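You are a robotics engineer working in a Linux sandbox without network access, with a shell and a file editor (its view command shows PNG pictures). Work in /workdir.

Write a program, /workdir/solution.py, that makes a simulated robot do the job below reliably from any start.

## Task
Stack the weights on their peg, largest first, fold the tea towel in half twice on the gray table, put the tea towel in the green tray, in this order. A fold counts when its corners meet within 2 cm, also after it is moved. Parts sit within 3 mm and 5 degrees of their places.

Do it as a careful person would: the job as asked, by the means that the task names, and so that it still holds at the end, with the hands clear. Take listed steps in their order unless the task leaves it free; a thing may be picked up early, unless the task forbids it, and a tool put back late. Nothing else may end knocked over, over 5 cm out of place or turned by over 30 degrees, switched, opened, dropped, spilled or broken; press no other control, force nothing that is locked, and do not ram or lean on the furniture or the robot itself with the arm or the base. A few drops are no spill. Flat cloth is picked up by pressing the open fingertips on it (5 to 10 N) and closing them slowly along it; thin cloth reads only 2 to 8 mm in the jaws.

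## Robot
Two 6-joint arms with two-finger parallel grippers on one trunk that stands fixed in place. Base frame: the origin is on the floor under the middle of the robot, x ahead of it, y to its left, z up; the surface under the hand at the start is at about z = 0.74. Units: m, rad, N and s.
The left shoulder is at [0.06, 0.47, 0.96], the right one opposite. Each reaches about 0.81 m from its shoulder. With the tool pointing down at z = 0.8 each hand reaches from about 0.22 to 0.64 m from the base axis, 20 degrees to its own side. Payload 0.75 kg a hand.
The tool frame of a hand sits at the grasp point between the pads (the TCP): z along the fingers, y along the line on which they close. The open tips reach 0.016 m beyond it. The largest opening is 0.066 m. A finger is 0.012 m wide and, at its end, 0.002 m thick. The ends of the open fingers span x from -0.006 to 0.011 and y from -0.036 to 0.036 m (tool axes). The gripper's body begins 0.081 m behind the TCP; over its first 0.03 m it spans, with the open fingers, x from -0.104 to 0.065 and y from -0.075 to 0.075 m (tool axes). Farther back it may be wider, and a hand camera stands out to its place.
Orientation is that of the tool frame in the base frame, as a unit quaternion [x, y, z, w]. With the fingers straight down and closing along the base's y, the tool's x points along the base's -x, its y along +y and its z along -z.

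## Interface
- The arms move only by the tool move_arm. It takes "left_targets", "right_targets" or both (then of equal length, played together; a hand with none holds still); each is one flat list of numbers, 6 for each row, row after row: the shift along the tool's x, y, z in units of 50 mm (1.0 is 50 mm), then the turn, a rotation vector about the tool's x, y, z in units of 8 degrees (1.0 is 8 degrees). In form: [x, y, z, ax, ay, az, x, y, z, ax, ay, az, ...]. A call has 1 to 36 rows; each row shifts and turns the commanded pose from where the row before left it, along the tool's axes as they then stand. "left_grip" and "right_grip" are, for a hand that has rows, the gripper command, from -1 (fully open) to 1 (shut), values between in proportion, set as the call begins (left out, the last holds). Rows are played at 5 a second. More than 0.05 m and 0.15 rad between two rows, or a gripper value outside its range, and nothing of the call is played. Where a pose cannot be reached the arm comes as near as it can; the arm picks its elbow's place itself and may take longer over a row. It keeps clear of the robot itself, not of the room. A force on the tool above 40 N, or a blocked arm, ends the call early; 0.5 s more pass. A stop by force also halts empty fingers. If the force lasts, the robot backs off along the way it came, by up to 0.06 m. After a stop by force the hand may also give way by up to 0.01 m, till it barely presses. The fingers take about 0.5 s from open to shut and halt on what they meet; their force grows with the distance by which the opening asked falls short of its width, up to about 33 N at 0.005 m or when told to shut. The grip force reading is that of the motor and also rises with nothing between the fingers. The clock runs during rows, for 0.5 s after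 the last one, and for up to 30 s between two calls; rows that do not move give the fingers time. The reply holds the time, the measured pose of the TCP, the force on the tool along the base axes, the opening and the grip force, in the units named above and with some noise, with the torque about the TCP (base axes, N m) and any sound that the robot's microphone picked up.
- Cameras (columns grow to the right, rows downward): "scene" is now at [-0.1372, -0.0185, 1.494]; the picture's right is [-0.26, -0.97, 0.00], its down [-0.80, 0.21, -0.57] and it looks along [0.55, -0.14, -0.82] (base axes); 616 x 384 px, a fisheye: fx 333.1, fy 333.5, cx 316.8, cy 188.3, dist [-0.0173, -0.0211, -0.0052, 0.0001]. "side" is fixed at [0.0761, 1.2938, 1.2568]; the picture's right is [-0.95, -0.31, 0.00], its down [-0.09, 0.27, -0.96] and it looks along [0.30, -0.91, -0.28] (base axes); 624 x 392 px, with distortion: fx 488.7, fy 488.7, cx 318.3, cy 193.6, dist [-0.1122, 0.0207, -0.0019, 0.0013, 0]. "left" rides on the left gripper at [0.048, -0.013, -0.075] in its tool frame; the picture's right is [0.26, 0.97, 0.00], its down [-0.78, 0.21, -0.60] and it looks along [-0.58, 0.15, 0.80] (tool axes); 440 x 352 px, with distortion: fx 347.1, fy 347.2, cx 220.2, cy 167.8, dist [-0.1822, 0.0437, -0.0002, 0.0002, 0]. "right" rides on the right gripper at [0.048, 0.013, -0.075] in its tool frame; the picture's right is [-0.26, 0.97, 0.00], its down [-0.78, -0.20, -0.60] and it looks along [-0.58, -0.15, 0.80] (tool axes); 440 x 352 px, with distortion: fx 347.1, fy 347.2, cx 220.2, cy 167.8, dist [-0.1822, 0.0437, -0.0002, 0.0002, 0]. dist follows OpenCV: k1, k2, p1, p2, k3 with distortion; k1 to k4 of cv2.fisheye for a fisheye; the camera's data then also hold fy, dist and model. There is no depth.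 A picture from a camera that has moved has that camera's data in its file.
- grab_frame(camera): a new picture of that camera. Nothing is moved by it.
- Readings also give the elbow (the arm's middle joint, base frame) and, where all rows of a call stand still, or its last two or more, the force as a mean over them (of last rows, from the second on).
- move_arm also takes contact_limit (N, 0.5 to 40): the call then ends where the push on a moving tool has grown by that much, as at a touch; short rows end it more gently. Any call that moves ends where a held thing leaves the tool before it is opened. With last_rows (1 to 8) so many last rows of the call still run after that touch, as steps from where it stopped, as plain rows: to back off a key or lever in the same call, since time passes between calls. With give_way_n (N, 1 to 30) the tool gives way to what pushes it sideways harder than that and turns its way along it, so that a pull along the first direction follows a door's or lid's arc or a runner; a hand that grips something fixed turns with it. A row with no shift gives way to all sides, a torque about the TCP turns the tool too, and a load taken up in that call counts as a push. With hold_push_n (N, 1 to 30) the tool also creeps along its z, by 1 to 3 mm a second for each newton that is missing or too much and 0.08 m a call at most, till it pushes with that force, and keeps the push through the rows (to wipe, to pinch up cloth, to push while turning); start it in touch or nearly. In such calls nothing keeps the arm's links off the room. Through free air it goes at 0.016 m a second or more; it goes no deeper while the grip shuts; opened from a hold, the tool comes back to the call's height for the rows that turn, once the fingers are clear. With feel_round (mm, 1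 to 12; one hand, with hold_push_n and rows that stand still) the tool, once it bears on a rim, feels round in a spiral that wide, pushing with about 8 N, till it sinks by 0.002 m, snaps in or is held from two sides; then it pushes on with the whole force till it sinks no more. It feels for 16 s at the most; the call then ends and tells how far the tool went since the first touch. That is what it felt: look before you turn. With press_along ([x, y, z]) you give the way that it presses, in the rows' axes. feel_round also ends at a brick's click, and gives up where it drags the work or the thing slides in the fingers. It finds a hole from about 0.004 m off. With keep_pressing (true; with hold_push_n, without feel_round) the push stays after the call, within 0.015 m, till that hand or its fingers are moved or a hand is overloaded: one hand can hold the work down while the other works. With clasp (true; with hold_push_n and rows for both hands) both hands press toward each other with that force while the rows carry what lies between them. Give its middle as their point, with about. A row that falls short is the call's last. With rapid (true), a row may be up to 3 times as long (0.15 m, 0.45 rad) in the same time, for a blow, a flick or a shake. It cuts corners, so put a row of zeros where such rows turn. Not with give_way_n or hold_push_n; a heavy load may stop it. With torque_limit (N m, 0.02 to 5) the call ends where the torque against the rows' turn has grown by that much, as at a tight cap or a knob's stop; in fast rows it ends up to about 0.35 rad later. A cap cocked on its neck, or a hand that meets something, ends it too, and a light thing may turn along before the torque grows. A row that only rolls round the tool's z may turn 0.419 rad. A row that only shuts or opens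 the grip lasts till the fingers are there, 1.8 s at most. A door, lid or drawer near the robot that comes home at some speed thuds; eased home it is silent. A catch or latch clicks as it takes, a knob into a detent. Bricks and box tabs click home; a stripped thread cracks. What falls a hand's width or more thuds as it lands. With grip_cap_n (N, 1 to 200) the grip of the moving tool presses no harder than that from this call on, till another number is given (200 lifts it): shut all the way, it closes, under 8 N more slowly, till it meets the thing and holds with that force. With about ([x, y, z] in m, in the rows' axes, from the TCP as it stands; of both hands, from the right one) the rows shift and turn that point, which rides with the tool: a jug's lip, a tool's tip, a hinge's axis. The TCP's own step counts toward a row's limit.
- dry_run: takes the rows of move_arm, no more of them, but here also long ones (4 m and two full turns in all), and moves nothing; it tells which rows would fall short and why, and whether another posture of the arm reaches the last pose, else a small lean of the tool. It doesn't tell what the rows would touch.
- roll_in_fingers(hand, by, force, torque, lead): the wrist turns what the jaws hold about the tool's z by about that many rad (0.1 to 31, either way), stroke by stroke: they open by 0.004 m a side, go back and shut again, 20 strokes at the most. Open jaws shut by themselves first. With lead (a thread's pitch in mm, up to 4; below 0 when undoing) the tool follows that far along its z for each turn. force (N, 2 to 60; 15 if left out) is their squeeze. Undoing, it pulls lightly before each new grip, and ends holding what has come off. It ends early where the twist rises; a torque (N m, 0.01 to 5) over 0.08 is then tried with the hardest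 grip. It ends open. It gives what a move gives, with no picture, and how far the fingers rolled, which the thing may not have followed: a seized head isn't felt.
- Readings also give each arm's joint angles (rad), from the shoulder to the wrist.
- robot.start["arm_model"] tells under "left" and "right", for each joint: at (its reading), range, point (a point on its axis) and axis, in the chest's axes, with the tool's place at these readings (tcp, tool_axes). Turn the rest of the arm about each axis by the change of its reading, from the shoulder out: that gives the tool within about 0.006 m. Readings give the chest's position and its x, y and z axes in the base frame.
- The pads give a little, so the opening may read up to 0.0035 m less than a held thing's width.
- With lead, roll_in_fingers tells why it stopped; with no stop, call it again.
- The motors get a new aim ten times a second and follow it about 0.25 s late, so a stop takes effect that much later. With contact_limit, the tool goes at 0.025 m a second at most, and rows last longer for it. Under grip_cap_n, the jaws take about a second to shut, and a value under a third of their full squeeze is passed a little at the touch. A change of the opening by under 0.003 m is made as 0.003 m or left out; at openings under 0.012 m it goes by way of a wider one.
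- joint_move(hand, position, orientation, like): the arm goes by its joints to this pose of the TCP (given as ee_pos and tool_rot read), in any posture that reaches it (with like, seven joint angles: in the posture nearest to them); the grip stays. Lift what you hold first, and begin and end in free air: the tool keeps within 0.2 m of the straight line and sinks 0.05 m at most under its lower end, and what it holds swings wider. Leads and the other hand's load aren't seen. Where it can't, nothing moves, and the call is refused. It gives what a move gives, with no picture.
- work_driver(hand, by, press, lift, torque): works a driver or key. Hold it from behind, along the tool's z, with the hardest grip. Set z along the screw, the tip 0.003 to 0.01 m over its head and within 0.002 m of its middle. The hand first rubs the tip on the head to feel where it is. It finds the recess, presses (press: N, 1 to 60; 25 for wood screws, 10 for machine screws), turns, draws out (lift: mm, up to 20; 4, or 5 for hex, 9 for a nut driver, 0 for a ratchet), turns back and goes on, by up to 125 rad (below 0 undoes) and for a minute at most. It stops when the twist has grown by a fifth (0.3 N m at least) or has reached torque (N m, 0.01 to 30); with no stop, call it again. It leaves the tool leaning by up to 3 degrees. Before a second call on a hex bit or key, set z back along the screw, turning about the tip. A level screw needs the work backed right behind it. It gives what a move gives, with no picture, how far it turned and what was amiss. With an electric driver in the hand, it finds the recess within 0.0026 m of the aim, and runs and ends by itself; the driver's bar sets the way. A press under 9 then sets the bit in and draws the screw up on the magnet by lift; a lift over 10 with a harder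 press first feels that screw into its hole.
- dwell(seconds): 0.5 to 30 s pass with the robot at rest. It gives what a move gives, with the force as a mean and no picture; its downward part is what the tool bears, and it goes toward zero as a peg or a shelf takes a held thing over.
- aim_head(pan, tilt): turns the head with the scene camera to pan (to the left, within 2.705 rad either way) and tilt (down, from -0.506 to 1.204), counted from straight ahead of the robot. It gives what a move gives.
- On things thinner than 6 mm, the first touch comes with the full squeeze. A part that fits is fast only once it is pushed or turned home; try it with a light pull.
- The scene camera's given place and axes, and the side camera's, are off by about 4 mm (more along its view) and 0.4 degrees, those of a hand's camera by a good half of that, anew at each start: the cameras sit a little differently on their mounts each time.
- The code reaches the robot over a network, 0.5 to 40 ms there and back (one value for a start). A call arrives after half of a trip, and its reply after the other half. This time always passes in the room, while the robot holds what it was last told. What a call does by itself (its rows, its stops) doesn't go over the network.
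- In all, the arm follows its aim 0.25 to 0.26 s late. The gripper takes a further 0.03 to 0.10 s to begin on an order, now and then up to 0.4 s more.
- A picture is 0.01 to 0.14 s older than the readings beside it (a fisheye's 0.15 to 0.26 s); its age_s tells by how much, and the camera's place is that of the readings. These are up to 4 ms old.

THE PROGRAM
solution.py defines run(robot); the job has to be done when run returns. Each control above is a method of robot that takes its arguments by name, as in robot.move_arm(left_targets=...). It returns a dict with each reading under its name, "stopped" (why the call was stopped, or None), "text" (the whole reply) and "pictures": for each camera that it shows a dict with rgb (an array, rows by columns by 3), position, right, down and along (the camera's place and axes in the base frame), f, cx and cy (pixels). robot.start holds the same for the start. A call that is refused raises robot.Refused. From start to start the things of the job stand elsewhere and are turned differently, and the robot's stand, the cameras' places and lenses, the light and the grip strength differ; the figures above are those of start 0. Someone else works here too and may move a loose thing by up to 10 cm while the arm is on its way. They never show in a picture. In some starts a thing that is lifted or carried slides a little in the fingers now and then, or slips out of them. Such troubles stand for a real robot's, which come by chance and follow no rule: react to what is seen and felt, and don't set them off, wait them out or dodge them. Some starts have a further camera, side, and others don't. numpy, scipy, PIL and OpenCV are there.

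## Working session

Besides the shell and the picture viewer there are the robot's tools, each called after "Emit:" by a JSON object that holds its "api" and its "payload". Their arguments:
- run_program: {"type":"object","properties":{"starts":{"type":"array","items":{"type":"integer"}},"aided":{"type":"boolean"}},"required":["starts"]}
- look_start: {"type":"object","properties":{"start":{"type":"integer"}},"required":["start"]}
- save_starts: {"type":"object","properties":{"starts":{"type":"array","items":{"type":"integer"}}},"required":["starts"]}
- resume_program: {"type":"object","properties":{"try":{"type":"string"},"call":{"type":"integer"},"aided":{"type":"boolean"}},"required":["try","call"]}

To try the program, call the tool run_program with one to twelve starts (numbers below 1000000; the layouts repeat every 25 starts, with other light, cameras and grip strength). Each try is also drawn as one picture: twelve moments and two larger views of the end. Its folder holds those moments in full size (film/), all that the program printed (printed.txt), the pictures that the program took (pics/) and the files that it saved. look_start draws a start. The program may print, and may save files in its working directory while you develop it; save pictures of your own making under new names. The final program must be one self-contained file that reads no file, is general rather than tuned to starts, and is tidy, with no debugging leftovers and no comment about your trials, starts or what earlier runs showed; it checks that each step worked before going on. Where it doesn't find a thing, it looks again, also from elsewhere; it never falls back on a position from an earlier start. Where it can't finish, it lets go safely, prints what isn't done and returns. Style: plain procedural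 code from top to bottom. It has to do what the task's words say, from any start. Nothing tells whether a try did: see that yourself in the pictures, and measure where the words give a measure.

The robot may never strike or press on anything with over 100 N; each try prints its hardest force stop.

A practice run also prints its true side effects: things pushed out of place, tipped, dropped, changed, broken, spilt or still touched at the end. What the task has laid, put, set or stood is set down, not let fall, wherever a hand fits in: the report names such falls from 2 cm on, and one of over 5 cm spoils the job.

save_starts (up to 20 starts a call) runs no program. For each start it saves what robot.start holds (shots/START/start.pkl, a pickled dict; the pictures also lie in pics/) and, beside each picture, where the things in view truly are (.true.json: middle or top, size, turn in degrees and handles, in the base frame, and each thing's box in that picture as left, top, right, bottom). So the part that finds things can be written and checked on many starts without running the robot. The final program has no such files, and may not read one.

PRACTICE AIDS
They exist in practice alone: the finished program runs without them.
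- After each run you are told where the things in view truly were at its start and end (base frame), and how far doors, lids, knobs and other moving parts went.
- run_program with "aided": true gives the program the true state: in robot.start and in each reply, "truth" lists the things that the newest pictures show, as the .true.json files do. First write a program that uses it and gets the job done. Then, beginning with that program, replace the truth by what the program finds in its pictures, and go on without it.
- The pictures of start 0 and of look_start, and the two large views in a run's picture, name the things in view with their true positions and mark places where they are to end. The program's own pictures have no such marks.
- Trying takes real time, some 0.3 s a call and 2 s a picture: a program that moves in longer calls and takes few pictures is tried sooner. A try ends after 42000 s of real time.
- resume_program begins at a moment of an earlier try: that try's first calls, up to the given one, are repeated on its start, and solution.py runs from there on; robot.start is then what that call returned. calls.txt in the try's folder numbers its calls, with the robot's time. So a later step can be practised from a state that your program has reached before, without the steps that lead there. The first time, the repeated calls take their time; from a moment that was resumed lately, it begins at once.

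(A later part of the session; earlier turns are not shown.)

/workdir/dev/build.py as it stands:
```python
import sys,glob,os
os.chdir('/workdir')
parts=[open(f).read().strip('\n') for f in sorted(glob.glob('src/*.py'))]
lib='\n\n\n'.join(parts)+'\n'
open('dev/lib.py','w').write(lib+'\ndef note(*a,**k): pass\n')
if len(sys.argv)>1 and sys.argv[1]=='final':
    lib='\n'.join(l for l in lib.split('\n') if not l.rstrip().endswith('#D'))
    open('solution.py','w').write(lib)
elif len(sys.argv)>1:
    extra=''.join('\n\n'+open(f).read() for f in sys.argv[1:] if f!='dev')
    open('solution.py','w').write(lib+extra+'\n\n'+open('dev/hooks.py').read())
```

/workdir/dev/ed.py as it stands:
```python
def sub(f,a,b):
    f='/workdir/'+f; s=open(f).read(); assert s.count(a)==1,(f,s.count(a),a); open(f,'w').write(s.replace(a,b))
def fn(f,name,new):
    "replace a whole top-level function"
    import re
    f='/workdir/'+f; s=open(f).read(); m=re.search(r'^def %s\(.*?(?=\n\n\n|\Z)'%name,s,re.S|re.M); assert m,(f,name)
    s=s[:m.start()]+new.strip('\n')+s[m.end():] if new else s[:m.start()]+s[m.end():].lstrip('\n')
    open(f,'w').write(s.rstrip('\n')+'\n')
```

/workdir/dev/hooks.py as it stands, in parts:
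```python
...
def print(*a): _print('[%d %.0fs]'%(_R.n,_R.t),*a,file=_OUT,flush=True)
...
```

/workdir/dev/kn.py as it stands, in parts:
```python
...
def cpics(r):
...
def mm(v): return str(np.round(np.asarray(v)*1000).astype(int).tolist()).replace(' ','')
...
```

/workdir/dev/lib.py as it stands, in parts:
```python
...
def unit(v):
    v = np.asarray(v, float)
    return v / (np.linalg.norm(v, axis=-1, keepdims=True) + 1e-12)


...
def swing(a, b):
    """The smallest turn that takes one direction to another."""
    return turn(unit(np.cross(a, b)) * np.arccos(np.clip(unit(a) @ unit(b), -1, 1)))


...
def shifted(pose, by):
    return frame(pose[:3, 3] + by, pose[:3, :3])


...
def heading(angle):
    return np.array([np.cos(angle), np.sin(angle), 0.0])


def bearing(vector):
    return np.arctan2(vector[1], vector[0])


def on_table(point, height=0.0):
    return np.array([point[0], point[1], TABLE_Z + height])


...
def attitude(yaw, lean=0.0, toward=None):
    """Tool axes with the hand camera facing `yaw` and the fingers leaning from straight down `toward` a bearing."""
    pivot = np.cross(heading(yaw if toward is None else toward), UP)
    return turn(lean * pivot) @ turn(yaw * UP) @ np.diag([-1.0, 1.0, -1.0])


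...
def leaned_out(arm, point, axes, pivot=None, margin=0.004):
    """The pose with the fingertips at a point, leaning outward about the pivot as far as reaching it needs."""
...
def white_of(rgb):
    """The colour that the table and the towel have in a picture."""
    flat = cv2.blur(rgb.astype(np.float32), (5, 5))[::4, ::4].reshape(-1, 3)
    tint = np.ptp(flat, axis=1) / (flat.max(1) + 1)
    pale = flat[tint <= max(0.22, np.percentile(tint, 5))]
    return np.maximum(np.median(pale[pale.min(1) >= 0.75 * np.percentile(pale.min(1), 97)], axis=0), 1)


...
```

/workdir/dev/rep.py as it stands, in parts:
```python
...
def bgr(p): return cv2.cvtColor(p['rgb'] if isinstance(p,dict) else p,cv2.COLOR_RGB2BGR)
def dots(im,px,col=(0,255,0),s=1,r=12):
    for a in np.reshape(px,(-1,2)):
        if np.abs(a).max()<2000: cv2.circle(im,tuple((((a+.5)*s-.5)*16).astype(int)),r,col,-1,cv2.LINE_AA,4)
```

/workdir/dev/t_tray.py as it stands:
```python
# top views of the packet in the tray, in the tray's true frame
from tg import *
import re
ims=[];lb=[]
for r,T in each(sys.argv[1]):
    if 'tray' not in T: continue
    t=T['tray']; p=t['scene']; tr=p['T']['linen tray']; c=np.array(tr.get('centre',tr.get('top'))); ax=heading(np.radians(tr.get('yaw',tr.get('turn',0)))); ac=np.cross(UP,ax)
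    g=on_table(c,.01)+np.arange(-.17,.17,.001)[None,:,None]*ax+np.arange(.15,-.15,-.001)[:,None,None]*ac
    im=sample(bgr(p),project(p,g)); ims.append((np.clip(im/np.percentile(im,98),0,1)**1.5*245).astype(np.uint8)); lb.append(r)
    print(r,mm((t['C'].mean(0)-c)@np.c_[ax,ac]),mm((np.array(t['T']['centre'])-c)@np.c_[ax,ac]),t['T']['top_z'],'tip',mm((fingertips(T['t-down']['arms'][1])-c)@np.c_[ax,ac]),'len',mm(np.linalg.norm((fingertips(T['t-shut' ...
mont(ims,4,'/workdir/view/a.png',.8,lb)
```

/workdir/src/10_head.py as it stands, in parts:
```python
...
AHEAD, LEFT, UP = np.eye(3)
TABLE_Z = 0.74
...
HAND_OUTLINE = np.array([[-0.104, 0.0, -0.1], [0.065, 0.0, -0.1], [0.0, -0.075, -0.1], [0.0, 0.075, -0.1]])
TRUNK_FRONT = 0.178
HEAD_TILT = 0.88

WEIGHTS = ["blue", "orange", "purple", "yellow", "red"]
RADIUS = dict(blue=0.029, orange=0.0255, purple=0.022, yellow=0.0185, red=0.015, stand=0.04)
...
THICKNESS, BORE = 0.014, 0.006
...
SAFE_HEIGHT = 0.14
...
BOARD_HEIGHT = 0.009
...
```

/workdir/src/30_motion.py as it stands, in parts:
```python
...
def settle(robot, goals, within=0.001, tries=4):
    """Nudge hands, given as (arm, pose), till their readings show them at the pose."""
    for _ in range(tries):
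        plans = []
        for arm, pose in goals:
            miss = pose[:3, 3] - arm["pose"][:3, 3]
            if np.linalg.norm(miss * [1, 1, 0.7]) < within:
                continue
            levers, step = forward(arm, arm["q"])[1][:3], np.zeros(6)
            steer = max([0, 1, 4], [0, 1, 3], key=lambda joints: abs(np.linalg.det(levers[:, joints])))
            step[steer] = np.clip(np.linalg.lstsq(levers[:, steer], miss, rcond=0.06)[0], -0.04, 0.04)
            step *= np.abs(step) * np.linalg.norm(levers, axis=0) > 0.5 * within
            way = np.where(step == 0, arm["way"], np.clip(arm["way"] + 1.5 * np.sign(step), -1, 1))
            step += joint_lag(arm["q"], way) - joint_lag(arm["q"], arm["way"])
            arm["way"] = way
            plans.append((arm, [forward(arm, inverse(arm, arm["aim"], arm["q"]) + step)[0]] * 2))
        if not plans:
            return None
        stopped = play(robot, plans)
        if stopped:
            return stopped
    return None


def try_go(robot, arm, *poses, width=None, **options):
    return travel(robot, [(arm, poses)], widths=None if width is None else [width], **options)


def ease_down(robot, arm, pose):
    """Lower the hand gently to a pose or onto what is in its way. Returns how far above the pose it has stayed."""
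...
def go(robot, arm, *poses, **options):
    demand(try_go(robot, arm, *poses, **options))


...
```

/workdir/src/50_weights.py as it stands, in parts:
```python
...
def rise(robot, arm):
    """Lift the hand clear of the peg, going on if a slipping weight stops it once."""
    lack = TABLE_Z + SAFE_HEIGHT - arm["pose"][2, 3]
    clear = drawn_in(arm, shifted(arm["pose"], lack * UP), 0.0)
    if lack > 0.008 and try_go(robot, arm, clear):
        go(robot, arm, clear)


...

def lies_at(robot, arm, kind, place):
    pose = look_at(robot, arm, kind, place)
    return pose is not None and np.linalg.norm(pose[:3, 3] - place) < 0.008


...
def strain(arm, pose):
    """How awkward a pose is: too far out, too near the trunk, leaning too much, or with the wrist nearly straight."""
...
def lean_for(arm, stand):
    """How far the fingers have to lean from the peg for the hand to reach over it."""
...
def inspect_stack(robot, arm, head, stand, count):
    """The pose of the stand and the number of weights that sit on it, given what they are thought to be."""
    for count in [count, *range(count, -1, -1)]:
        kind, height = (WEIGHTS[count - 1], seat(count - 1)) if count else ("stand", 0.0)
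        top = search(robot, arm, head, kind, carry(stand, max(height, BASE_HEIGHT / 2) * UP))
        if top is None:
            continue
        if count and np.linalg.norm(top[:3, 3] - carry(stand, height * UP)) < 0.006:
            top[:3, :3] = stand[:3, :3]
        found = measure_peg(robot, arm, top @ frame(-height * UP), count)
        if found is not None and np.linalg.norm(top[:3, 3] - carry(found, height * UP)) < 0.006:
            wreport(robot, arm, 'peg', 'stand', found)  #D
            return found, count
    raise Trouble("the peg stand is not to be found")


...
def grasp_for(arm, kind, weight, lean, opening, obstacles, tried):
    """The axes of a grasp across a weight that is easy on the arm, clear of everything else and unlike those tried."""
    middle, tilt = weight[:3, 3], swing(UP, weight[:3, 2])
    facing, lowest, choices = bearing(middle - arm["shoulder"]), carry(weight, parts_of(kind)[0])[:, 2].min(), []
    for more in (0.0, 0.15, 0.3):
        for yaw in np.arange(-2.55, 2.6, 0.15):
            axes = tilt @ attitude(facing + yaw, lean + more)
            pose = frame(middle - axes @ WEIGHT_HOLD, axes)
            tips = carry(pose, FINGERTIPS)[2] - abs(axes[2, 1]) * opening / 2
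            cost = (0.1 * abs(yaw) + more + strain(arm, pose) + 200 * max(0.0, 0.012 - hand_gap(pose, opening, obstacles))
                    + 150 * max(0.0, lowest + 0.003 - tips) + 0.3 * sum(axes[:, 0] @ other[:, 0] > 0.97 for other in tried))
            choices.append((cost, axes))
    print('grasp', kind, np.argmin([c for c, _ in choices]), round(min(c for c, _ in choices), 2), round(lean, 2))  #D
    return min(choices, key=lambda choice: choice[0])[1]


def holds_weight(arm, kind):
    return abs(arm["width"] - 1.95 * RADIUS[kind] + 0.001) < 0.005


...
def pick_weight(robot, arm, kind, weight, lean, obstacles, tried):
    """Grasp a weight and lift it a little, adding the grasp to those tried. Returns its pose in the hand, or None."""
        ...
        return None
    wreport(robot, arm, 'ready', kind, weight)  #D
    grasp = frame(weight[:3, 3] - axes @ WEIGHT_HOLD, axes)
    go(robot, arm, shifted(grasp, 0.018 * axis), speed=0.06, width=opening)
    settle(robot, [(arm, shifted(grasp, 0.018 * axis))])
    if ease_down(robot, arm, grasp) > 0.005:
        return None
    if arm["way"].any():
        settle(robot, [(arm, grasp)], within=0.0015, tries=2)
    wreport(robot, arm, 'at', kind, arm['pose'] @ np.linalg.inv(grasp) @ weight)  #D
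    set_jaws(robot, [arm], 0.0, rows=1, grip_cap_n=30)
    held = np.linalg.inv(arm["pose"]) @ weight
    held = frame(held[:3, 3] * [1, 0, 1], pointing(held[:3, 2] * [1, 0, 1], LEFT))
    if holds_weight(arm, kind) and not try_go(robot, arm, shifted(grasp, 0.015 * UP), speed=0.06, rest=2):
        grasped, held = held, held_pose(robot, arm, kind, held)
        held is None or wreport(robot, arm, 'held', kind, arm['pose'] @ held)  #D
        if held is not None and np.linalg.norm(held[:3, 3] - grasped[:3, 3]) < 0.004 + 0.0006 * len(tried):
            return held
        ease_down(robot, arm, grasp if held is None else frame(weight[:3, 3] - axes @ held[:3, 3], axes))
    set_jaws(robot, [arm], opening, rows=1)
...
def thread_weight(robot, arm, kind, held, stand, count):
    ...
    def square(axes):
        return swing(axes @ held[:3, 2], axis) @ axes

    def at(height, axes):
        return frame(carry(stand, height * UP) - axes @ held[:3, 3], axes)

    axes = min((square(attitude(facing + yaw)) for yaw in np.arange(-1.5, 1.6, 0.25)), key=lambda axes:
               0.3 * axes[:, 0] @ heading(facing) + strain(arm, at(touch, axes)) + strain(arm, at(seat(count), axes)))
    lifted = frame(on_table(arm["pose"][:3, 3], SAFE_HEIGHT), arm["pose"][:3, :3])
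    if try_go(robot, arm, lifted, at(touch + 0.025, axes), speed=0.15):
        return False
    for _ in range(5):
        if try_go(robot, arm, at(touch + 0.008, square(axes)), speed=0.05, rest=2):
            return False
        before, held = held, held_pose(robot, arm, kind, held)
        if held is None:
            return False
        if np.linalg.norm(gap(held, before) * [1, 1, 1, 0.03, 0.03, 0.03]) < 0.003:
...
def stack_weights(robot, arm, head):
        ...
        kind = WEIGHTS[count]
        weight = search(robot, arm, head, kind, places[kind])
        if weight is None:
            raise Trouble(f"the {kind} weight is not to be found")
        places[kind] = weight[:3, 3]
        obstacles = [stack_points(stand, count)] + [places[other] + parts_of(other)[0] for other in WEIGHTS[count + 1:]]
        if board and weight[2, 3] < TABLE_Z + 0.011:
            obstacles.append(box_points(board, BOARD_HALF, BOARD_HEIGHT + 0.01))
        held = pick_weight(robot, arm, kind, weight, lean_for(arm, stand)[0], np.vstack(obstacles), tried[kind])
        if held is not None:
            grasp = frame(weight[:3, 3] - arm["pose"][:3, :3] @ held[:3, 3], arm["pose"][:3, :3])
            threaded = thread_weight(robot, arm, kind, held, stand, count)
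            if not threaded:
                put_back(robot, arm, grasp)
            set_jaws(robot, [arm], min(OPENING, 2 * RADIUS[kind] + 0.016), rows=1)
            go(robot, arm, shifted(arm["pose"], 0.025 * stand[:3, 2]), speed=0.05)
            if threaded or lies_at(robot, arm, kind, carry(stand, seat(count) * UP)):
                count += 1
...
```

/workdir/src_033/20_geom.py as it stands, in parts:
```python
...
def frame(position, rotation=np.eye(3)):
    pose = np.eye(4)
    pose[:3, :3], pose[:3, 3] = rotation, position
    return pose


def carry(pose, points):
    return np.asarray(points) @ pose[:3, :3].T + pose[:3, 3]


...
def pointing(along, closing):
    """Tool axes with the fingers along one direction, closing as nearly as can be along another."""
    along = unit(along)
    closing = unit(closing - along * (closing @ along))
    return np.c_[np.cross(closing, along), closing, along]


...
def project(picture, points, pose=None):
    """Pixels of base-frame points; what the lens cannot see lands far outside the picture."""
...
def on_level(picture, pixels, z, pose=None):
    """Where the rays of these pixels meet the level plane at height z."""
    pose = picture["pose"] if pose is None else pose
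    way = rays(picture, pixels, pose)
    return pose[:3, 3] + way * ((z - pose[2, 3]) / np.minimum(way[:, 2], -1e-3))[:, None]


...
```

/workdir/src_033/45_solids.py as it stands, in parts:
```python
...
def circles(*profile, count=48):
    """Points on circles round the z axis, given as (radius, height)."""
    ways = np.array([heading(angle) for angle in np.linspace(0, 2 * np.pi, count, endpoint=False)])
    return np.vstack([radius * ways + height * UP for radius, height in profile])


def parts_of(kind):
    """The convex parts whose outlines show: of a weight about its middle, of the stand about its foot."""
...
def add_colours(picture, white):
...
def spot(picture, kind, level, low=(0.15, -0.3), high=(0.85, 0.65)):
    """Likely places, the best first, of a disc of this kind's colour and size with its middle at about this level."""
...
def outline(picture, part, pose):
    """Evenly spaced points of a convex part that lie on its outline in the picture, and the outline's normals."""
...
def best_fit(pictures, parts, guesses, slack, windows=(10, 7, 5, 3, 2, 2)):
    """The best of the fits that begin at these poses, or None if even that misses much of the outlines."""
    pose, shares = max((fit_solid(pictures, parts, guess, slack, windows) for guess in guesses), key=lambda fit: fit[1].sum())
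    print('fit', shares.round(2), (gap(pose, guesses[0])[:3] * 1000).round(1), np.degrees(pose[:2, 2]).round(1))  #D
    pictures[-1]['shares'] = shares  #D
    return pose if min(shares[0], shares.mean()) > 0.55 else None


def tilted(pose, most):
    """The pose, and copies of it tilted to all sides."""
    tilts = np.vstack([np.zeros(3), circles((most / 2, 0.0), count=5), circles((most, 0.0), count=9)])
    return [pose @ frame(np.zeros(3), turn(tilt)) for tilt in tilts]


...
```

```bash
cd /workdir && cp -r src src_037 && cd dev && cat > /tmp/e1.py <<'EOF'
import sys; sys.path.insert(0,'/workdir/dev')
from ed import *
fn('src/20_geom.py','sample','''
def sample(image, pixels):
    """The image's values at a table of pixels; zero outside it."""
    parts = np.array_split(np.asarray(pixels, np.float32), 1 + len(pixels) // 30000)
    return np.concatenate([cv2.remap(image, part[..., 0], part[..., 1], cv2.INTER_LINEAR) for part in parts])
''')
fn('src/45_solids.py','fit_disc','''
def fit_disc(pictures, kind, place):
    """Pose of the bare stand or of a weight, lying or on its rim, that was spotted at a place in the last picture; or None."""
    parts, last = parts_of(kind), pictures[-1]
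    pose = best_fit(pictures, parts, tilted(frame(place - parts[0].mean(0)), 0.007 / RADIUS[kind]), [0.01, 0.01, 0.005, 0.3, 0.3])
    if pose is not None or kind == "stand":
        return pose
    middle = on_level(last, project(last, place), TABLE_Z + BOARD_HEIGHT / 2 + RADIUS[kind])[0]
    upright = [frame(middle, pointing(way, UP)) for way in circles((1.0, 0.0), count=24)]
    return best_fit(pictures, parts, upright, [0.01, 0.005, 0.01, 0.1, 0.3])
''')
EOF
python3 /tmp/e1.py && python3 build.py && cat > t_x.py <<'EOF'
from kn import *
import time
arms,P,tags=cpics('037_start50'); lib.print=print
W=arms[0]['white']; L=[p for p in P if p['hand']=='left' and p['call']>258]
print([p['call'] for p in L]); ims=[]
for a,b in zip(L,L[1:]):
    if b['call']-a['call']!=2: continue
    t=b['T']['red pattern weight']; c=np.array(t['centre'])
    a,b=add_colours(a,W),add_colours(b,W)
    f=spot(b,'red',0.756,c-.13,c+.13)
    if not f: continue
    pose=fit_disc([a,b],'red',f[0]); print(b['call'],t['centre'],t['tilt'],mm(f[0]-c),None if pose is None else (mm(pose[:3,3]-c),pose[:3,2]))
    for p in(a,b):
        im=bgr(p)
        if pose is not None:
            for part in parts_of('red'): dots(im,project(p,carry(pose,outline(p,part,pose)[0])))
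        ims.append(im)
cv2.imwrite('/workdir/view/a.png',np.vstack([np.hstack(ims[i:i+2]) for i in range(0,min(4,len(ims)),2)]))
arms,P,tags=cpics('037_start67')
p=[p for p in P if p['hand']=='scene'][-1]; p=add_colours(p,white_of(p['rgb']))
for k in RADIUS:
    t0=time.time(); t=p['T']['peg stand' if k=='stand' else k+' pattern weight']; print(k,[mm((x-t['centre'])[:2]) for x in spot(p,k,0.754)],round(time.time()-t0,2))
print(p['scores'])
EOF
python3 t_x.py
```

```text
[262, 264, 266, 268, 270, 272, 274, 276, 278, 280, 282, 284, 286, 288, 290, 292, 296, 298, 300, 302, 304, 306, 308, 310, 312, 314, 316, 318, 320, 322, 324, 326, 328, 330, 332, 334, 336, 338, 340, 342]
fit [0.55 0.63 0.48] [ 0.8  5.2 -0.5] [22. -1.]
264 [0.61, 0.417, 0.754] 90 [4,-4,2] ('[5,1,2]', array([ 0.384 , -0.0169,  0.9232]))
fit [0.47 0.46 0.44] [-0.8  1.7 -0.3] [22.8 -1.9]
fit [0.96 0.95 0.48] [ 0.3 -1.4 -5. ] [ -0.1 -57.3]
266 [0.61, 0.417, 0.754] 90 [6,0,2] ('[3,-3,1]', array([-0.0012, -0.9995, -0.0331]))
fit [0.43 0.62 0.26] [-0.1  0.3 -2.4] [-24.8  28.5]
fit [0.97 0.74 0.58] [ 1.8  3.2 -5.4] [ 1.7 57.3]
268 [0.61, 0.417, 0.754] 90 [4,-6,2] ('[4,-2,0]', array([ 0.0297,  0.9995, -0.0119]))
fit [0.43 0.62 0.21] [-0.1 -1.7 -2.8] [-21.2  35.7]
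fit [0.94 0.75 0.54] [ 2.   2.4 -5. ] [ 2.1 57.3]
270 [0.61, 0.417, 0.754] 90 [4,-4,2] ('[3,-2,0]', array([ 0.0362,  0.9993, -0.0111]))
fit [0.41 0.58 0.31] [-1.1  1.9 -1.3] [-24.3 -37.8]
fit [0.95 0.7  0.25] [ 1.7 -2.7 -5.3] [ -0.5 -57.3]
272 [0.61, 0.417, 0.754] 90 [4,0,2] ('[3,-2,0]', array([-0.0089, -0.9999, -0.0093]))
fit [0.62 0.56 0.41] [-3.7 -0.7 -0.4] [-23.5  28.6]
fit [0.74 0.65 0.75] [-2.9  1.1 -0.6] [-10.7 -55.9]
274 [0.61, 0.417, 0.754] 90 [6,-2,2] ('[0,-4,5]', array([-0.1872, -0.9758,  0.1128]))
fit [0.6  0.57 0.48] [-0.7  1.6 -0.7] [23.1 -1.4]
276 [0.61, 0.417, 0.754] 90 [6,0,2] ('[5,2,1]', array([ 0.4024, -0.024 ,  0.9152]))
fit [0.47 0.43 0.16] [ 0.2 -1.6 -3.4] [-21.7 -12.6]
fit [0.8  0.81 0.17] [ 0.9 -1.9 -3.7] [ -0.8 -57.3]
282 [0.61, 0.417, 0.754] 90 [4,0,2] ('[3,-3,2]', array([-0.0135, -0.9993, -0.034 ]))
fit [0.32 0.41 0.35] [-0.7 -0.7 -1.1] [-18.7  28.3]
fit [0.78 0.75 0.58] [ 1.3  2.1 -5.4] [ 3.4 57. ]
284 [0.61, 0.417, 0.754] 90 [4,-6,2] ('[4,-3,0]', array([ 0.0587,  0.9943, -0.0885]))
fit [0.41 0.59 0.34] [ 0.1  1.6 -2.5] [-16.8 -40.7]
fit [0.76 0.7  0.54] [ 2.1 -2.6 -5.5] [ 3.8 57. ]
286 [0.61, 0.417, 0.754] 90 [4,0,2] ('[4,-4,0]', array([ 0.0669,  0.9944, -0.0814]))
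fit [0.46 0.66 0.27] [ 0.6 -4.  -3.1] [-16.8  40.7]
fit [0.76 0.75 0.46] [ 1.5 -3.7 -5.4] [ 3.1 57.1]
288 [0.61, 0.417, 0.754] 90 [4,0,2] ('[4,-3,0]', array([ 0.0549,  0.9958, -0.0732]))
fit [0.47 0.62 0.3 ] [ 0.9 -1.1 -3.8] [-20.3  31.4]
fit [0.76 0.75 0.58] [ 1.9  1.6 -5.1] [ 3.1 57. ]
290 [0.61, 0.417, 0.754] 90 [4,-4,2] ('[4,-3,0]', array([ 0.0539,  0.9953, -0.0802]))
fit [0.51 0.65 0.23] [-0.  -4.1 -2.3] [-16.8  41. ]
fit [0.75 0.71 0.5 ] [ 1.1 -3.7 -5. ] [ 4.1 57. ]
292 [0.61, 0.417, 0.754] 90 [4,0,2] ('[4,-3,1]', array([ 0.0717,  0.9941, -0.0818]))
fit [0.44 0.53 0.24] [ 0.7  0.6 -3.3] [-20.2  29.3]
fit [0.78 0.77 0.54] [ 1.3  2.4 -5.4] [ 3.3 57. ]
298 [0.61, 0.417, 0.754] 90 [4,-6,2] ('[4,-3,0]', array([ 0.0585,  0.995 , -0.081 ]))
fit [0.53 0.63 0.27] [-0.3 -4.2 -2. ] [-17.2  41.5]
fit [0.78 0.78 0.58] [ 1.7 -2.2 -5.4] [ 3.6 57. ]
300 [0.61, 0.417, 0.754] 90 [4,0,2] ('[4,-3,0]', array([ 0.0622,  0.9948, -0.0811]))
fit [0.52 0.71 0.3 ] [ 0.3 -3.9 -2.5] [-16.6  40.9]
fit [0.78 0.75 0.58] [ 1.2 -3.6 -4.9] [ 3.6 57. ]
302 [0.61, 0.417, 0.754] 90 [4,0,2] ('[4,-3,1]', array([ 0.063 ,  0.9952, -0.0743]))
fit [0.55 0.69 0.27] [ 0.5 -4.1 -3.2] [-16.1  40.8]
fit [0.79 0.75 0.54] [ 1.9 -2.4 -5.7] [ 3.7 57. ]
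304 [0.61, 0.417, 0.754] 90 [4,0,2] ('[4,-3,0]', array([ 0.0653,  0.9952, -0.0735]))
fit [0.45 0.59 0.3 ] [ 0.6  0.5 -3.4] [-19.   31.7]
fit [0.79 0.75 0.54] [ 1.6  2.3 -5.8] [ 3.7 57. ]
306 [0.61, 0.417, 0.754] 90 [4,-6,2] ('[4,-3,0]', array([ 0.064 ,  0.9951, -0.0758]))
fit [0.3  0.6  0.25] [-0.3 -4.6 -0.4] [-21.6  17.7]
fit [0.65 0.64 0.37] [-1.3 -1.4  0.1] [ -0.7 -57.2]
310 [0.61, 0.417, 0.754] 90 [4,-2,2] ('[1,-5,6]', array([-0.0121, -0.9989, -0.0457]))
fit [0.37 0.64 0.39] [-0.4  0.2 -2.4] [-10.8  16.4]
fit [0.84 0.86 0.77] [ 5.8  3.6 -4. ] [ -0.2 -57.3]
312 [0.61, 0.417, 0.754] 90 [4,-6,2] ('[3,-3,1]', array([-0.0032, -0.9994, -0.033 ]))
fit [0.39 0.61 0.71] [1.7 4.2 4.3] [25.5 -3.6]
fit [0.92 0.68 0.79] [-0.7 -3.4 -3.7] [ -4.  -57.2]
314 [0.61, 0.417, 0.754] 90 [4,0,2] ('[-3,-3,2]', array([-0.0702, -0.9975,  0.0087]))
fit [0.39 0.62 0.83] [4.3 5.4 2.2] [26.5  0.6]
fit [0.94 0.85 0.75] [ 2.4  1.2 -4.8] [ -3.2 -57.2]
316 [0.61, 0.417, 0.754] 90 [6,-2,2] ('[1,-3,1]', array([-0.0564, -0.9982,  0.0197]))
fit [0.26 0.37 0.36] [-3.4 -1.2 -2. ] [-19.7  16.9]
fit [0.44 0.56 0.71] [-3.5 -0.7 -1.1] [-8.9 56.5]
320 [0.61, 0.417, 0.754] 90 [4,0,2] None
fit [0.44 0.44 0.5 ] [3.6 4.3 3.2] [34.4  2.9]
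fit [0.89 0.65 0.58] [ 1.  -3.3 -4.3] [  0.2 -57.3]
322 [0.61, 0.417, 0.754] 90 [4,0,2] ('[1,-3,1]', array([ 0.0043, -0.9994,  0.0344]))
fit [0.35 0.51 0.71] [4.  5.5 2.8] [35.3 -0.5]
fit [0.81 0.69 0.75] [-1.6  1.6 -2.5] [ -8.4 -56.6]
324 [0.61, 0.417, 0.754] 90 [6,-2,2] ('[0,-3,3]', array([-0.1473, -0.9873,  0.0602]))
fit [0.38 0.57 0.16] [-1.6 -2.6 -0. ] [-21.4  33.7]
fit [0.48 0.41 0.71] [-0.9  4.8 -1.1] [-13.6  55.3]
328 [0.61, 0.417, 0.754] 90 [4,-4,2] None
fit [0.46 0.55 0.26] [-0.   1.9 -1.9] [-19.6 -39.5]
fit [0.91 0.68 0.21] [ 2.  -2.5 -5.9] [ -0.8 -57.3]
330 [0.61, 0.417, 0.754] 90 [4,0,2] ('[4,-2,0]', array([-0.0142, -0.9998, -0.0156]))
fit [0.52 0.65 0.17] [-0.6  0.9 -1.7] [-14.9 -45.3]
fit [0.9  0.74 0.17] [ 2.1 -1.1 -6.1] [ -0.9 -57.3]
332 [0.61, 0.417, 0.754] 90 [4,0,2] ('[4,-2,-1]', array([-0.0164, -0.9997, -0.0174]))
fit [0.38 0.37 0.4 ] [ 0.7  2.6 -4.2] [-20.2 -24.7]
fit [0.75 0.73 0.54] [ 1.5  2.3 -5.6] [ 3.8 56.9]
334 [0.61, 0.417, 0.754] 90 [4,-6,2] ('[4,-3,0]', array([ 0.0668,  0.9938, -0.0894]))
fit [0.47 0.62 0.36] [ 0.4 -1.6 -3.4] [-19.3  31.6]
fit [0.76 0.73 0.58] [ 2.   1.6 -5.9] [ 3.6 56.9]
336 [0.61, 0.417, 0.754] 90 [4,-4,2] ('[4,-3,0]', array([ 0.0634,  0.994 , -0.0896]))
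fit [0.55 0.63 0.37] [ 0.5 -3.7 -3.2] [-16.2  40.3]
fit [0.87 0.56 0.42] [ 1.3 -2.9 -5.3] [ 0.3 57.3]
338 [0.61, 0.417, 0.754] 90 [4,0,2] ('[4,-2,0]', array([ 0.0058,  0.9999, -0.0093]))
blue ['[-3,3]'] 0.02
orange ['[-1,1]', '[189,121]'] 0.08
purple ['[12,11]'] 0.02
yellow ['[5,7]'] 0.02
red ['[-5,0]', '[17,6]'] 0.02
stand ['[-12,1]', '[-210,-123]'] 0.22
[0.86, 0.85, 0.52, 0.33, 0.61, 0.96, 0.23, 0.56, 0.36]
```

View /workdir/view/a.png

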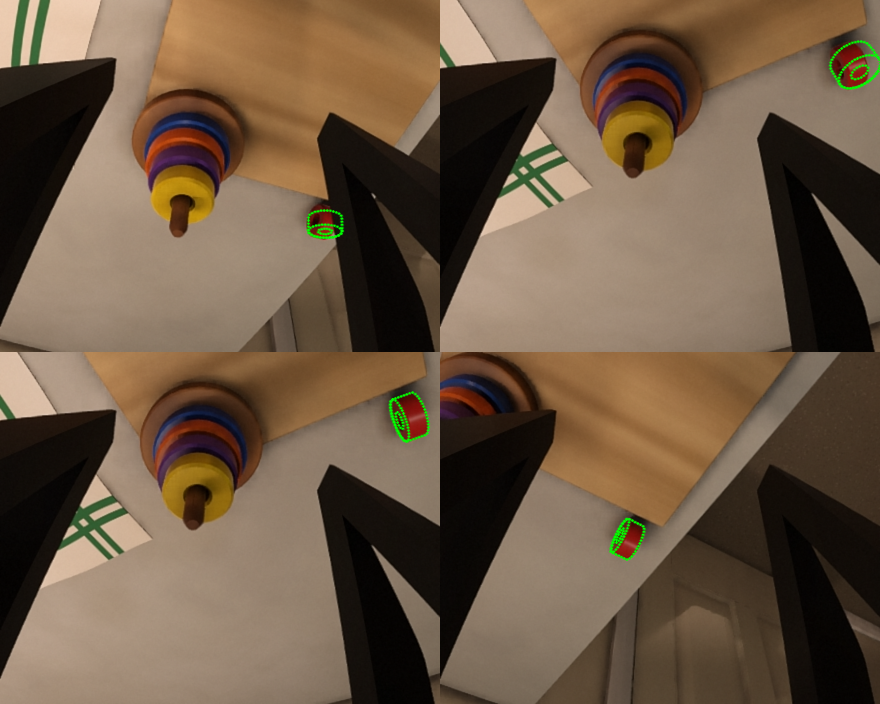

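```bash
cd /workdir/dev && cat > /tmp/e1.py <<'EOF'
import sys; sys.path.insert(0,'/workdir/dev')
from ed import *
fn('src/45_solids.py','fit_disc','''
def fit_disc(pictures, kind, place):
    """Pose of the bare stand or of a weight, lying or on its rim, that was spotted at a place in the last picture; or None."""
    parts, last = parts_of(kind), pictures[-1]
    guesses = tilted(frame(place - parts[0].mean(0)), 0.007 / RADIUS[kind])
    if kind in WEIGHTS and place[2] < TABLE_Z + 0.026:
        middle = on_level(last, project(last, place), TABLE_Z + BOARD_HEIGHT / 2 + RADIUS[kind])[0]
        guesses += [frame(middle, pointing(way, UP)) for way in circles((1.0, 0.0), count=16)]
    return best_fit(pictures, parts, guesses, [0.01, 0.01, 0.005, 0.3, 0.3])
''')
EOF
python3 /tmp/e1.py && python3 build.py && cat > t_x.py <<'EOF'
from kn import *
import time,re
arms,P,tags=cpics('037_start50')
W=arms[0]['white']; L=[p for p in P if p['hand']=='left' and p['call']>258]
for a,b in zip(L,L[1:]):
    if b['call']-a['call']!=2: continue
    t=b['T']['red pattern weight']; c=np.array(t['centre'])
    a,b=add_colours(a,W),add_colours(b,W)
    f=spot(b,'red',0.756,c-.13,c+.13)
    if not f: continue
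    t0=time.time(); pose=fit_disc([a,b],'red',f[0]); print(b['call'],None if pose is None else (mm(pose[:3,3]-c),pose[:3,2].round(2).tolist()),end='; ')
print(time.time()-t0)
for r in sorted(glob.glob('/workdir/runs/037_start*'))[:8]:
    r=r.split('/')[-1]; arms,P,tags=cpics(r); W=arms[0]['white']; print(r,end=' ')
    for l in open(f'/workdir/runs/{r}/out.txt'):
        m=re.match(r'\[(\d+) \S+ ## seen (\w+)',l)
        if m and m[2]!='stand':
            a,b=[add_colours(p,W) for p in P if p['hand']=='left' and p['call']<=int(m[1])][-2:]
            t=b['T'][m[2]+' pattern weight']; c=np.array(t['centre'])
            if c[2]>.77: continue
            f=spot(b,m[2],min(c[2],0.76),c-.13,c+.13); pose=fit_disc([a,b],m[2],f[0])
            print(m[2][0],None if pose is None else '%.0f/%d'%(np.degrees(np.arccos(pose[2,2])),t['tilt']),end=', ')
    print()
EOF
python3 t_x.py
```

```text
264 ('[4,-3,0]', [0.0, -1.0, -0.04]); 266 ('[4,-2,-1]', [-0.01, -1.0, -0.03]); 268 ('[0,-3,5]', [-0.07, -0.99, 0.07]); 270 ('[4,-2,0]', [0.04, 1.0, -0.01]); 272 ('[4,-2,0]', [-0.01, -1.0, -0.01]); 274 ('[0,-3,5]', [-0.16, -0.98, 0.14]); 276 ('[4,-3,0]', [0.0, -1.0, -0.03]); 282 ('[4,-2,0]', [-0.02, -1.0, -0.03]); 284 ('[4,-3,0]', [0.06, 0.99, -0.09]); 286 ('[4,-4,0]', [0.07, 0.99, -0.09]); 288 ('[4,-3,0]', [0.06, 0.99, -0.08]); 290 ('[4,-3,0]', [0.06, 0.99, -0.08]); 292 ('[4,-3,0]', [0.06, 0.99, -0.09]); 298 ('[4,-3,0]', [0.05, 0.99, -0.09]); 300 ('[4,-3,0]', [0.06, 0.99, -0.08]); 302 ('[4,-3,0]', [0.07, 0.99, -0.08]); 304 ('[4,-3,-1]', [0.06, 0.99, -0.08]); 306 ('[4,-3,-1]', [0.07, 0.99, -0.08]); 310 None; 312 ('[4,-3,-1]', [-0.01, -1.0, -0.03]); 314 ('[0,-3,0]', [-0.03, -1.0, 0.03]); 316 ('[3,-3,0]', [-0.04, -1.0, 0.03]); 320 None; 322 ('[3,-3,0]', [-0.01, -1.0, 0.03]); 324 ('[0,-3,3]', [-0.16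, -0.99, 0.07]); 328 None; 330 ('[4,-2,-1]', [-0.01, -1.0, -0.02]); 332 ('[4,-2,-1]', [-0.02, -1.0, -0.02]); 334 ('[4,-3,-1]', [0.06, 0.99, -0.1]); 336 ('[4,-3,-1]', [0.07, 0.99, -0.1]); 338 ('[4,-2,0]', [0.01, 1.0, -0.01]); 1.0719919204711914
037_start50 b 1/0, b 2/0, o 2/0, p 16/20, p 3/0, y 3/0, r 4/0, 
037_start52 b 14/12, b 2/0, o 3/0, p 3/0, y 3/0, r 4/0, 
037_start54 b 1/0, b 2/0, o 3/0, p 2/0, y 3/0, y 3/0, r 4/0, r 4/0, r 4/0, 
037_start56 b 2/0, b 1/0, o 2/0, p 21/21, y 3/0, r 4/0, 
037_start60 b 2/0, b 2/0, o 15/16, p 19/19, y 14/16, y 17/19, r 26/29, 
037_start67 
037_start68 b 2/0, b 2/0, o 3/0, p 18/20, p 17/18, y 4/0, r 4/0, 
037_start69 b 1/0, b 1/0, o 2/0, p 2/0, y 3/0, r 3/0, 
```

```bash
cd /workdir/dev && cat > /tmp/e1.py <<'EOF'
import sys; sys.path.insert(0,'/workdir/dev')
from ed import *
f='src/50_weights.py'
sub(f,'''        if top is None:
            continue
''','''        if top is None or on_rim(top):
            continue
''')
sub(f,'''def lies_at(robot''','''def on_rim(weight):
    return weight[2, 2] < 0.6


def lies_at(robot''')
sub(f,'''def holds_weight(arm''','''def tip_over(robot, arm, kind, weight, obstacles):
    """Nudge a weight that stands on its rim onto the side that has more room. Returns where it should then lie."""
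    middle, radius = weight[:3, 3], RADIUS[kind]
    axis = heading(bearing(weight[:3, 2]))
    way = max(axis, -axis, key=lambda way: min(0.03, np.linalg.norm(obstacles - middle - 0.025 * way, axis=1).min()) - 0.02 * way[1])
    behind = middle + (radius - 0.006) * UP - 0.022 * way
    start = min((leaned_out(arm, behind, attitude(bearing(way) + yaw), pivot) for yaw in (np.pi / 2, -np.pi / 2) for pivot in (way, None)),
                key=lambda pose: strain(arm, pose) + 0.3 * pose[:3, 0] @ unit(middle - arm["shoulder"]))
    go(robot, arm, frame(on_table(start[:3, 3], SAFE_HEIGHT), start[:3, :3]), shifted(start, 0.025 * UP), width=0.0)
    if ease_down(robot, arm, start) < 0.005:
        try_go(robot, arm, shifted(start, 0.034 * way), speed=0.025, free=False, contact_limit=16)
    rise(robot, arm)
    return on_table(middle + (radius + THICKNESS / 2) * way, BOARD_HEIGHT + 0.003)


def holds_weight(arm''')
sub(f,'''        held = pick_weight(robot, arm, kind, weight, lean_for(arm, stand)[0], np.vstack(obstacles), tried[kind])
''','''        if on_rim(weight):
            places[kind] = tip_over(robot, arm, kind, weight, np.vstack(obstacles))
            continue
        held = pick_weight(robot, arm, kind, weight, lean_for(arm, stand)[0], np.vstack(obstacles), tried[kind])
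''')
sub(f,'''    middle, tilt = weight[:3, 3], swing(UP, weight[:3, 2])
''','''    middle, tilt = weight[:3, 3], swing(UP, weight[:3, 2] if weight[2, 2] < np.cos(0.11) else UP)
''')
sub(f,'''        settle(robot, [(arm, grasp)], within=0.0015, tries=2)
''','''        settle(robot, [(arm, grasp)], within=0.0015, tries=2)
    if arm["force"][2] > BEARING_FORCE:
        try_go(robot, arm, shifted(arm["pose"], 0.001 * UP), speed=0.025, free=False)
''')
sub(f,'''    lifted = frame(on_table(arm["pose"][:3, 3], SAFE_HEIGHT), arm["pose"][:3, :3])
''','''    lifted = frame(on_table(arm["pose"][:3, 3], SAFE_HEIGHT), square(arm["pose"][:3, :3]))
''')
sub('src/30_motion.py','''            if np.linalg.norm(miss * [1, 1, 0.7]) < within:
''','''            if np.linalg.norm(miss * [1, 1, 0.7]) < within or arm["force"][2] > BEARING_FORCE:
''')
sub('src/30_motion.py','''till their readings show them at the pose."""''','''till their readings show them at the pose or bearing on something."""''')
sub('src/10_head.py','''TRUNK_FRONT = 0.178
''','''TRUNK_FRONT = 0.178
BEARING_FORCE = 14
''')
EOF
python3 /tmp/e1.py; python3 t_p.py 037 fold2,tray; python3 t_p.py 033 fold2,tray; python3 t_tray.py 037 | tail -12; cat mkresume.py; cat ../exp/w3.py | head -30
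```

```text
037:52 | fold2   0,-12   6, -8   1, -1 s13 | tray   1,-15   0,-10  -9, -8 s15 yaw-2 False
037:54 | fold2  -1,-14   3, -8   0,  1 s16 | tray  -1,-17  -2,-11  -7, -8 s17 yaw15 False
037:56 | fold2   2,-12   3, -6  -4,  1 s16 | tray   2,-15   0, -7 -10, -8 s15 yaw0 False
037:68 | fold2   0,-12   5, -5  -1,  0 s13 | tray   1,-13   3, -7  -9,-11 s16 yaw16 False
037:69 | fold2  -2,-13   2,-13  -3, -3 s14 | tray  -1,-14  -1,-14 -11,-14 s19 yaw10 False
037:71 | fold2  -1,-13   6, -9  -1,  0 s14 | tray  -2,-15   2,-11 -11,-13 s18 yaw11 False
037:72 | fold2   1,-13   6, -9   2, -2 s13 | tray   0,-15   3,-10  -6,-10 s15 yaw-5 False
037:84 | fold2  -1,-13  -1, -9  -6,  0 s15 | tray  -1,-18  -5, -9  -8,  1 s21 yaw30 False
037:90 | fold2   0,-15   4,-10   0, -6 s15 | tray   0,-15  -1,-12 -11,-15 s19 yaw-5 True
033:41 | fold2   2,-12  10, -9   5, -2 s14 | tray   2,-14   8, -9   0, -6 s14 yaw4 False
033:48 | fold2   0,-12   9, -7   5,  3 s17 | tray  -3,-18   4, -7  -3,  2 s20 yaw31 False
033:51 | fold2  -1,-13  13, -9   6, -4 s17 | tray   1,-13  11, -9   2, -8 s15 yaw4 False
033:53 | fold2  -1,-12   9, -3   4,  2 s16 | tray   0,-13   6, -4  -4, -4 s13 yaw26 False
033:55 | fold2  -1,-13   8, -9   1,  1 s15 | tray   0,-17   5, -8  -4, -5 s17 yaw16 False
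033:57 | fold2   2,-11   8, -8   4, -5 s12 | tray   1,-13   2, -9  -5,-10 s13 yaw-6 True
033:58 | fold2   1,-13  13, -5  10,  1 s18 | tray  -1,-17  11, -4   6,  0 s19 yaw35 False
033:61 | fold2   2,-12   6,-16   4, -4 s17 | tray  -1,-15   3,-14  -2,-12 s15 yaw18 True
033:62 | fold2  -1,-12   8, -7   3, -1 s13 | tray  -1,-15   5, -7  -1, -3 s15 yaw7 False
033:63 | fold2   0,-15   3,-13  -2, -5 s15 | tray  -3,-19  -1,-13  -7, -8 s20 yaw24 False
033:70 | fold2   0,-12  15, -3  10,  5 s20 | tray   0,-15  13, -3   5,  3 s20 yaw8 False
033:99 | fold2   2,-12  12, -5   9,  4 s18 | tray   0,-14   8, -6  -3, -9 s14 yaw13 False
037_start52 [-82,-72] [13,15] 0.773 tip [74,18] len 188 in tray 0.9698275862068966 0.0
037_start54 [-81,-81] [13,7] 0.772 tip [75,19] len 191 in tray 0.9875 0.0904977375565
037_start56 [-72,-94] [4,10] 0.774 tip [69,38] len 190 in tray 0.8956521739130435 0.0
037_start68 [-77,-86] [10,8] 0.774 tip [77,14] len 190 in tray 0.9707317073170731 0.0
037_start69 [-80,-96] [6,-1] 0.791 tip [73,24] len 194 in tray 0.9739583333333334 0.0
037_start71 [-66,-89] [18,8] 0.786 tip [81,25] len 192 in tray 0.8955223880597015 0.0
037_start72 [-86,-87] [3,6] 0.774 tip [75,16] len 192 in tray 0.9819819819819819 0.0
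037_start84 [-74,-71] [22,14] 0.776 tip [83,22] len 193 in tray 0.9318181818181818 0.0
037_start90 [-92,-79] [2,9] 0.771 tip [74,20] len 194 in tray 1.0 0.0463800904977375
# mkresume.py RUN CALL -> exp/res.py with resumed(robot) -> arms, head
from kn import *
import base64
run,call=sys.argv[1],int(sys.argv[2]); L=load(run); rob=types.SimpleNamespace(start=L[0][2]); arms=[make_arm(rob,h) for h in('left','right')]
cal=[r for n,k,r in L if n=='note' and k=='cal']
if cal:
    head=cal[-1]['head']
    for a,b in zip(arms,cal[-1]['arms']): a['errors']=b['errors']; a['white']=b.get('white')
else:
    s,SP=known_start(rob,arms); p=[r for n,k,r in L if n=='grab_frame' and k['camera']=='scene'][0]
    rob.grab_frame=lambda camera:p; lib.print=lambda *a:0; head=known_head(rob,s,SP)
    arms[0]['white']=np.median([white_of(r['pictures']['left']['rgb']) for n,k,r in L if n=='grab_frame' and k['camera']=='left'],0)
c=0;W=[]
for n,kw,r in L[1:]:
    if n=='note':
        if kw=='w': W.append(r)
        continue
    c+=1
    if c>call: break
    for a in arms:
        if a['hand']+'_targets' in kw:
            for row in np.reshape(kw[a['hand']+'_targets'],(-1,6)): a['aim']=a['aim']@frame(row[:3]*.05,turn(row[3:]*np.radians(8)))
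            take_reading(a,r)
            if r['stopped'] or any(k.startswith(a['hand']) and 'out of reach' in k for k in r): a['aim']=a['read']
b=base64.b64encode(pickle.dumps((arms,head,W[-4:]))).decode()
open('/workdir/exp/res.py','w').write(f"def resumed(robot):\n    import pickle,base64\n    return pickle.loads(base64.b64decode('{b}'))\n")
def run(robot):
    arms,head,W=resumed(robot); arm=arms[0]; kind='blue'; w=W[-1]['pose']; ax0=W[-1]['hand'][:3,:3]; op=OPENING
    for i,(cap,dp,dx,dz,dyaw) in enumerate([(30,0,0,0,0),(30,0,0,0,0),(16,0,0,0,0),(16,0,0,0,0),(30,0,0,-.002,0),(30,-.15,0,0,0),(30,0,-.003,0,0),(30,0,0,0,0),(30,0,0,0,-.31),(30,0,0,0,-.62)]):
        axes=turn(dyaw*w[:3,2])@ax0@turn(dp*LEFT); g=frame(w[:3,3]-axes@(WEIGHT_HOLD+[dx,0,dz]),axes)
        if i:
            go(robot,arm,shifted(g,.02*w[:3,2]),width=op,speed=.12); settle(robot,[(arm,shifted(g,.018*w[:3,2]))])
            try_go(robot,arm,g,speed=.025,free=False,contact_limit=12); settle(robot,[(arm,g)],within=.0015,tries=2)
        set_jaws(robot,[arm],0.0,rows=1,grip_cap_n=cap)
        h=np.linalg.inv(arm['pose'])@w; h=frame(h[:3,3]*[1,0,1],pointing(h[:3,2]*[1,0,1],LEFT)); out=[]
        for lift in(0,0,.005,.01,.015,.015):
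            st=(try_go(robot,arm,shifted(g,lift*UP),speed=.06,rest=1) if lift else set_jaws(robot,[arm],0.0,rows=2)) if out else None
            h1=held_pose(robot,arm,kind,h)
            if h1 is None: out.append('FELL'); break
            h=h1; out.append('%.1f:%s%s/%d'%(arm['width']*1e3-55.2,mm(h[:3,3]-WEIGHT_HOLD),mm(np.degrees(h[:2,2])/1e3),arm['force'][2]))
        print('T',cap,dp,dx,dz,dyaw,*out)
        if h1 is not None: try_go(robot,arm,g,speed=.025,free=False,contact_limit=10)
        set_jaws(robot,[arm],op,rows=1)
        go(robot,arm,shifted(g,.02*w[:3,2])@frame([.008,0,0]),speed=.1,rest=2)
        w2=best_fit([close_picture(robot,arm)],parts_of(kind),[w],[.003,.003,.002,.06,.06],(20,14,10,7,5,3,3))
        if w2 is None: break
        w=w2
    rise(robot,arm)
```

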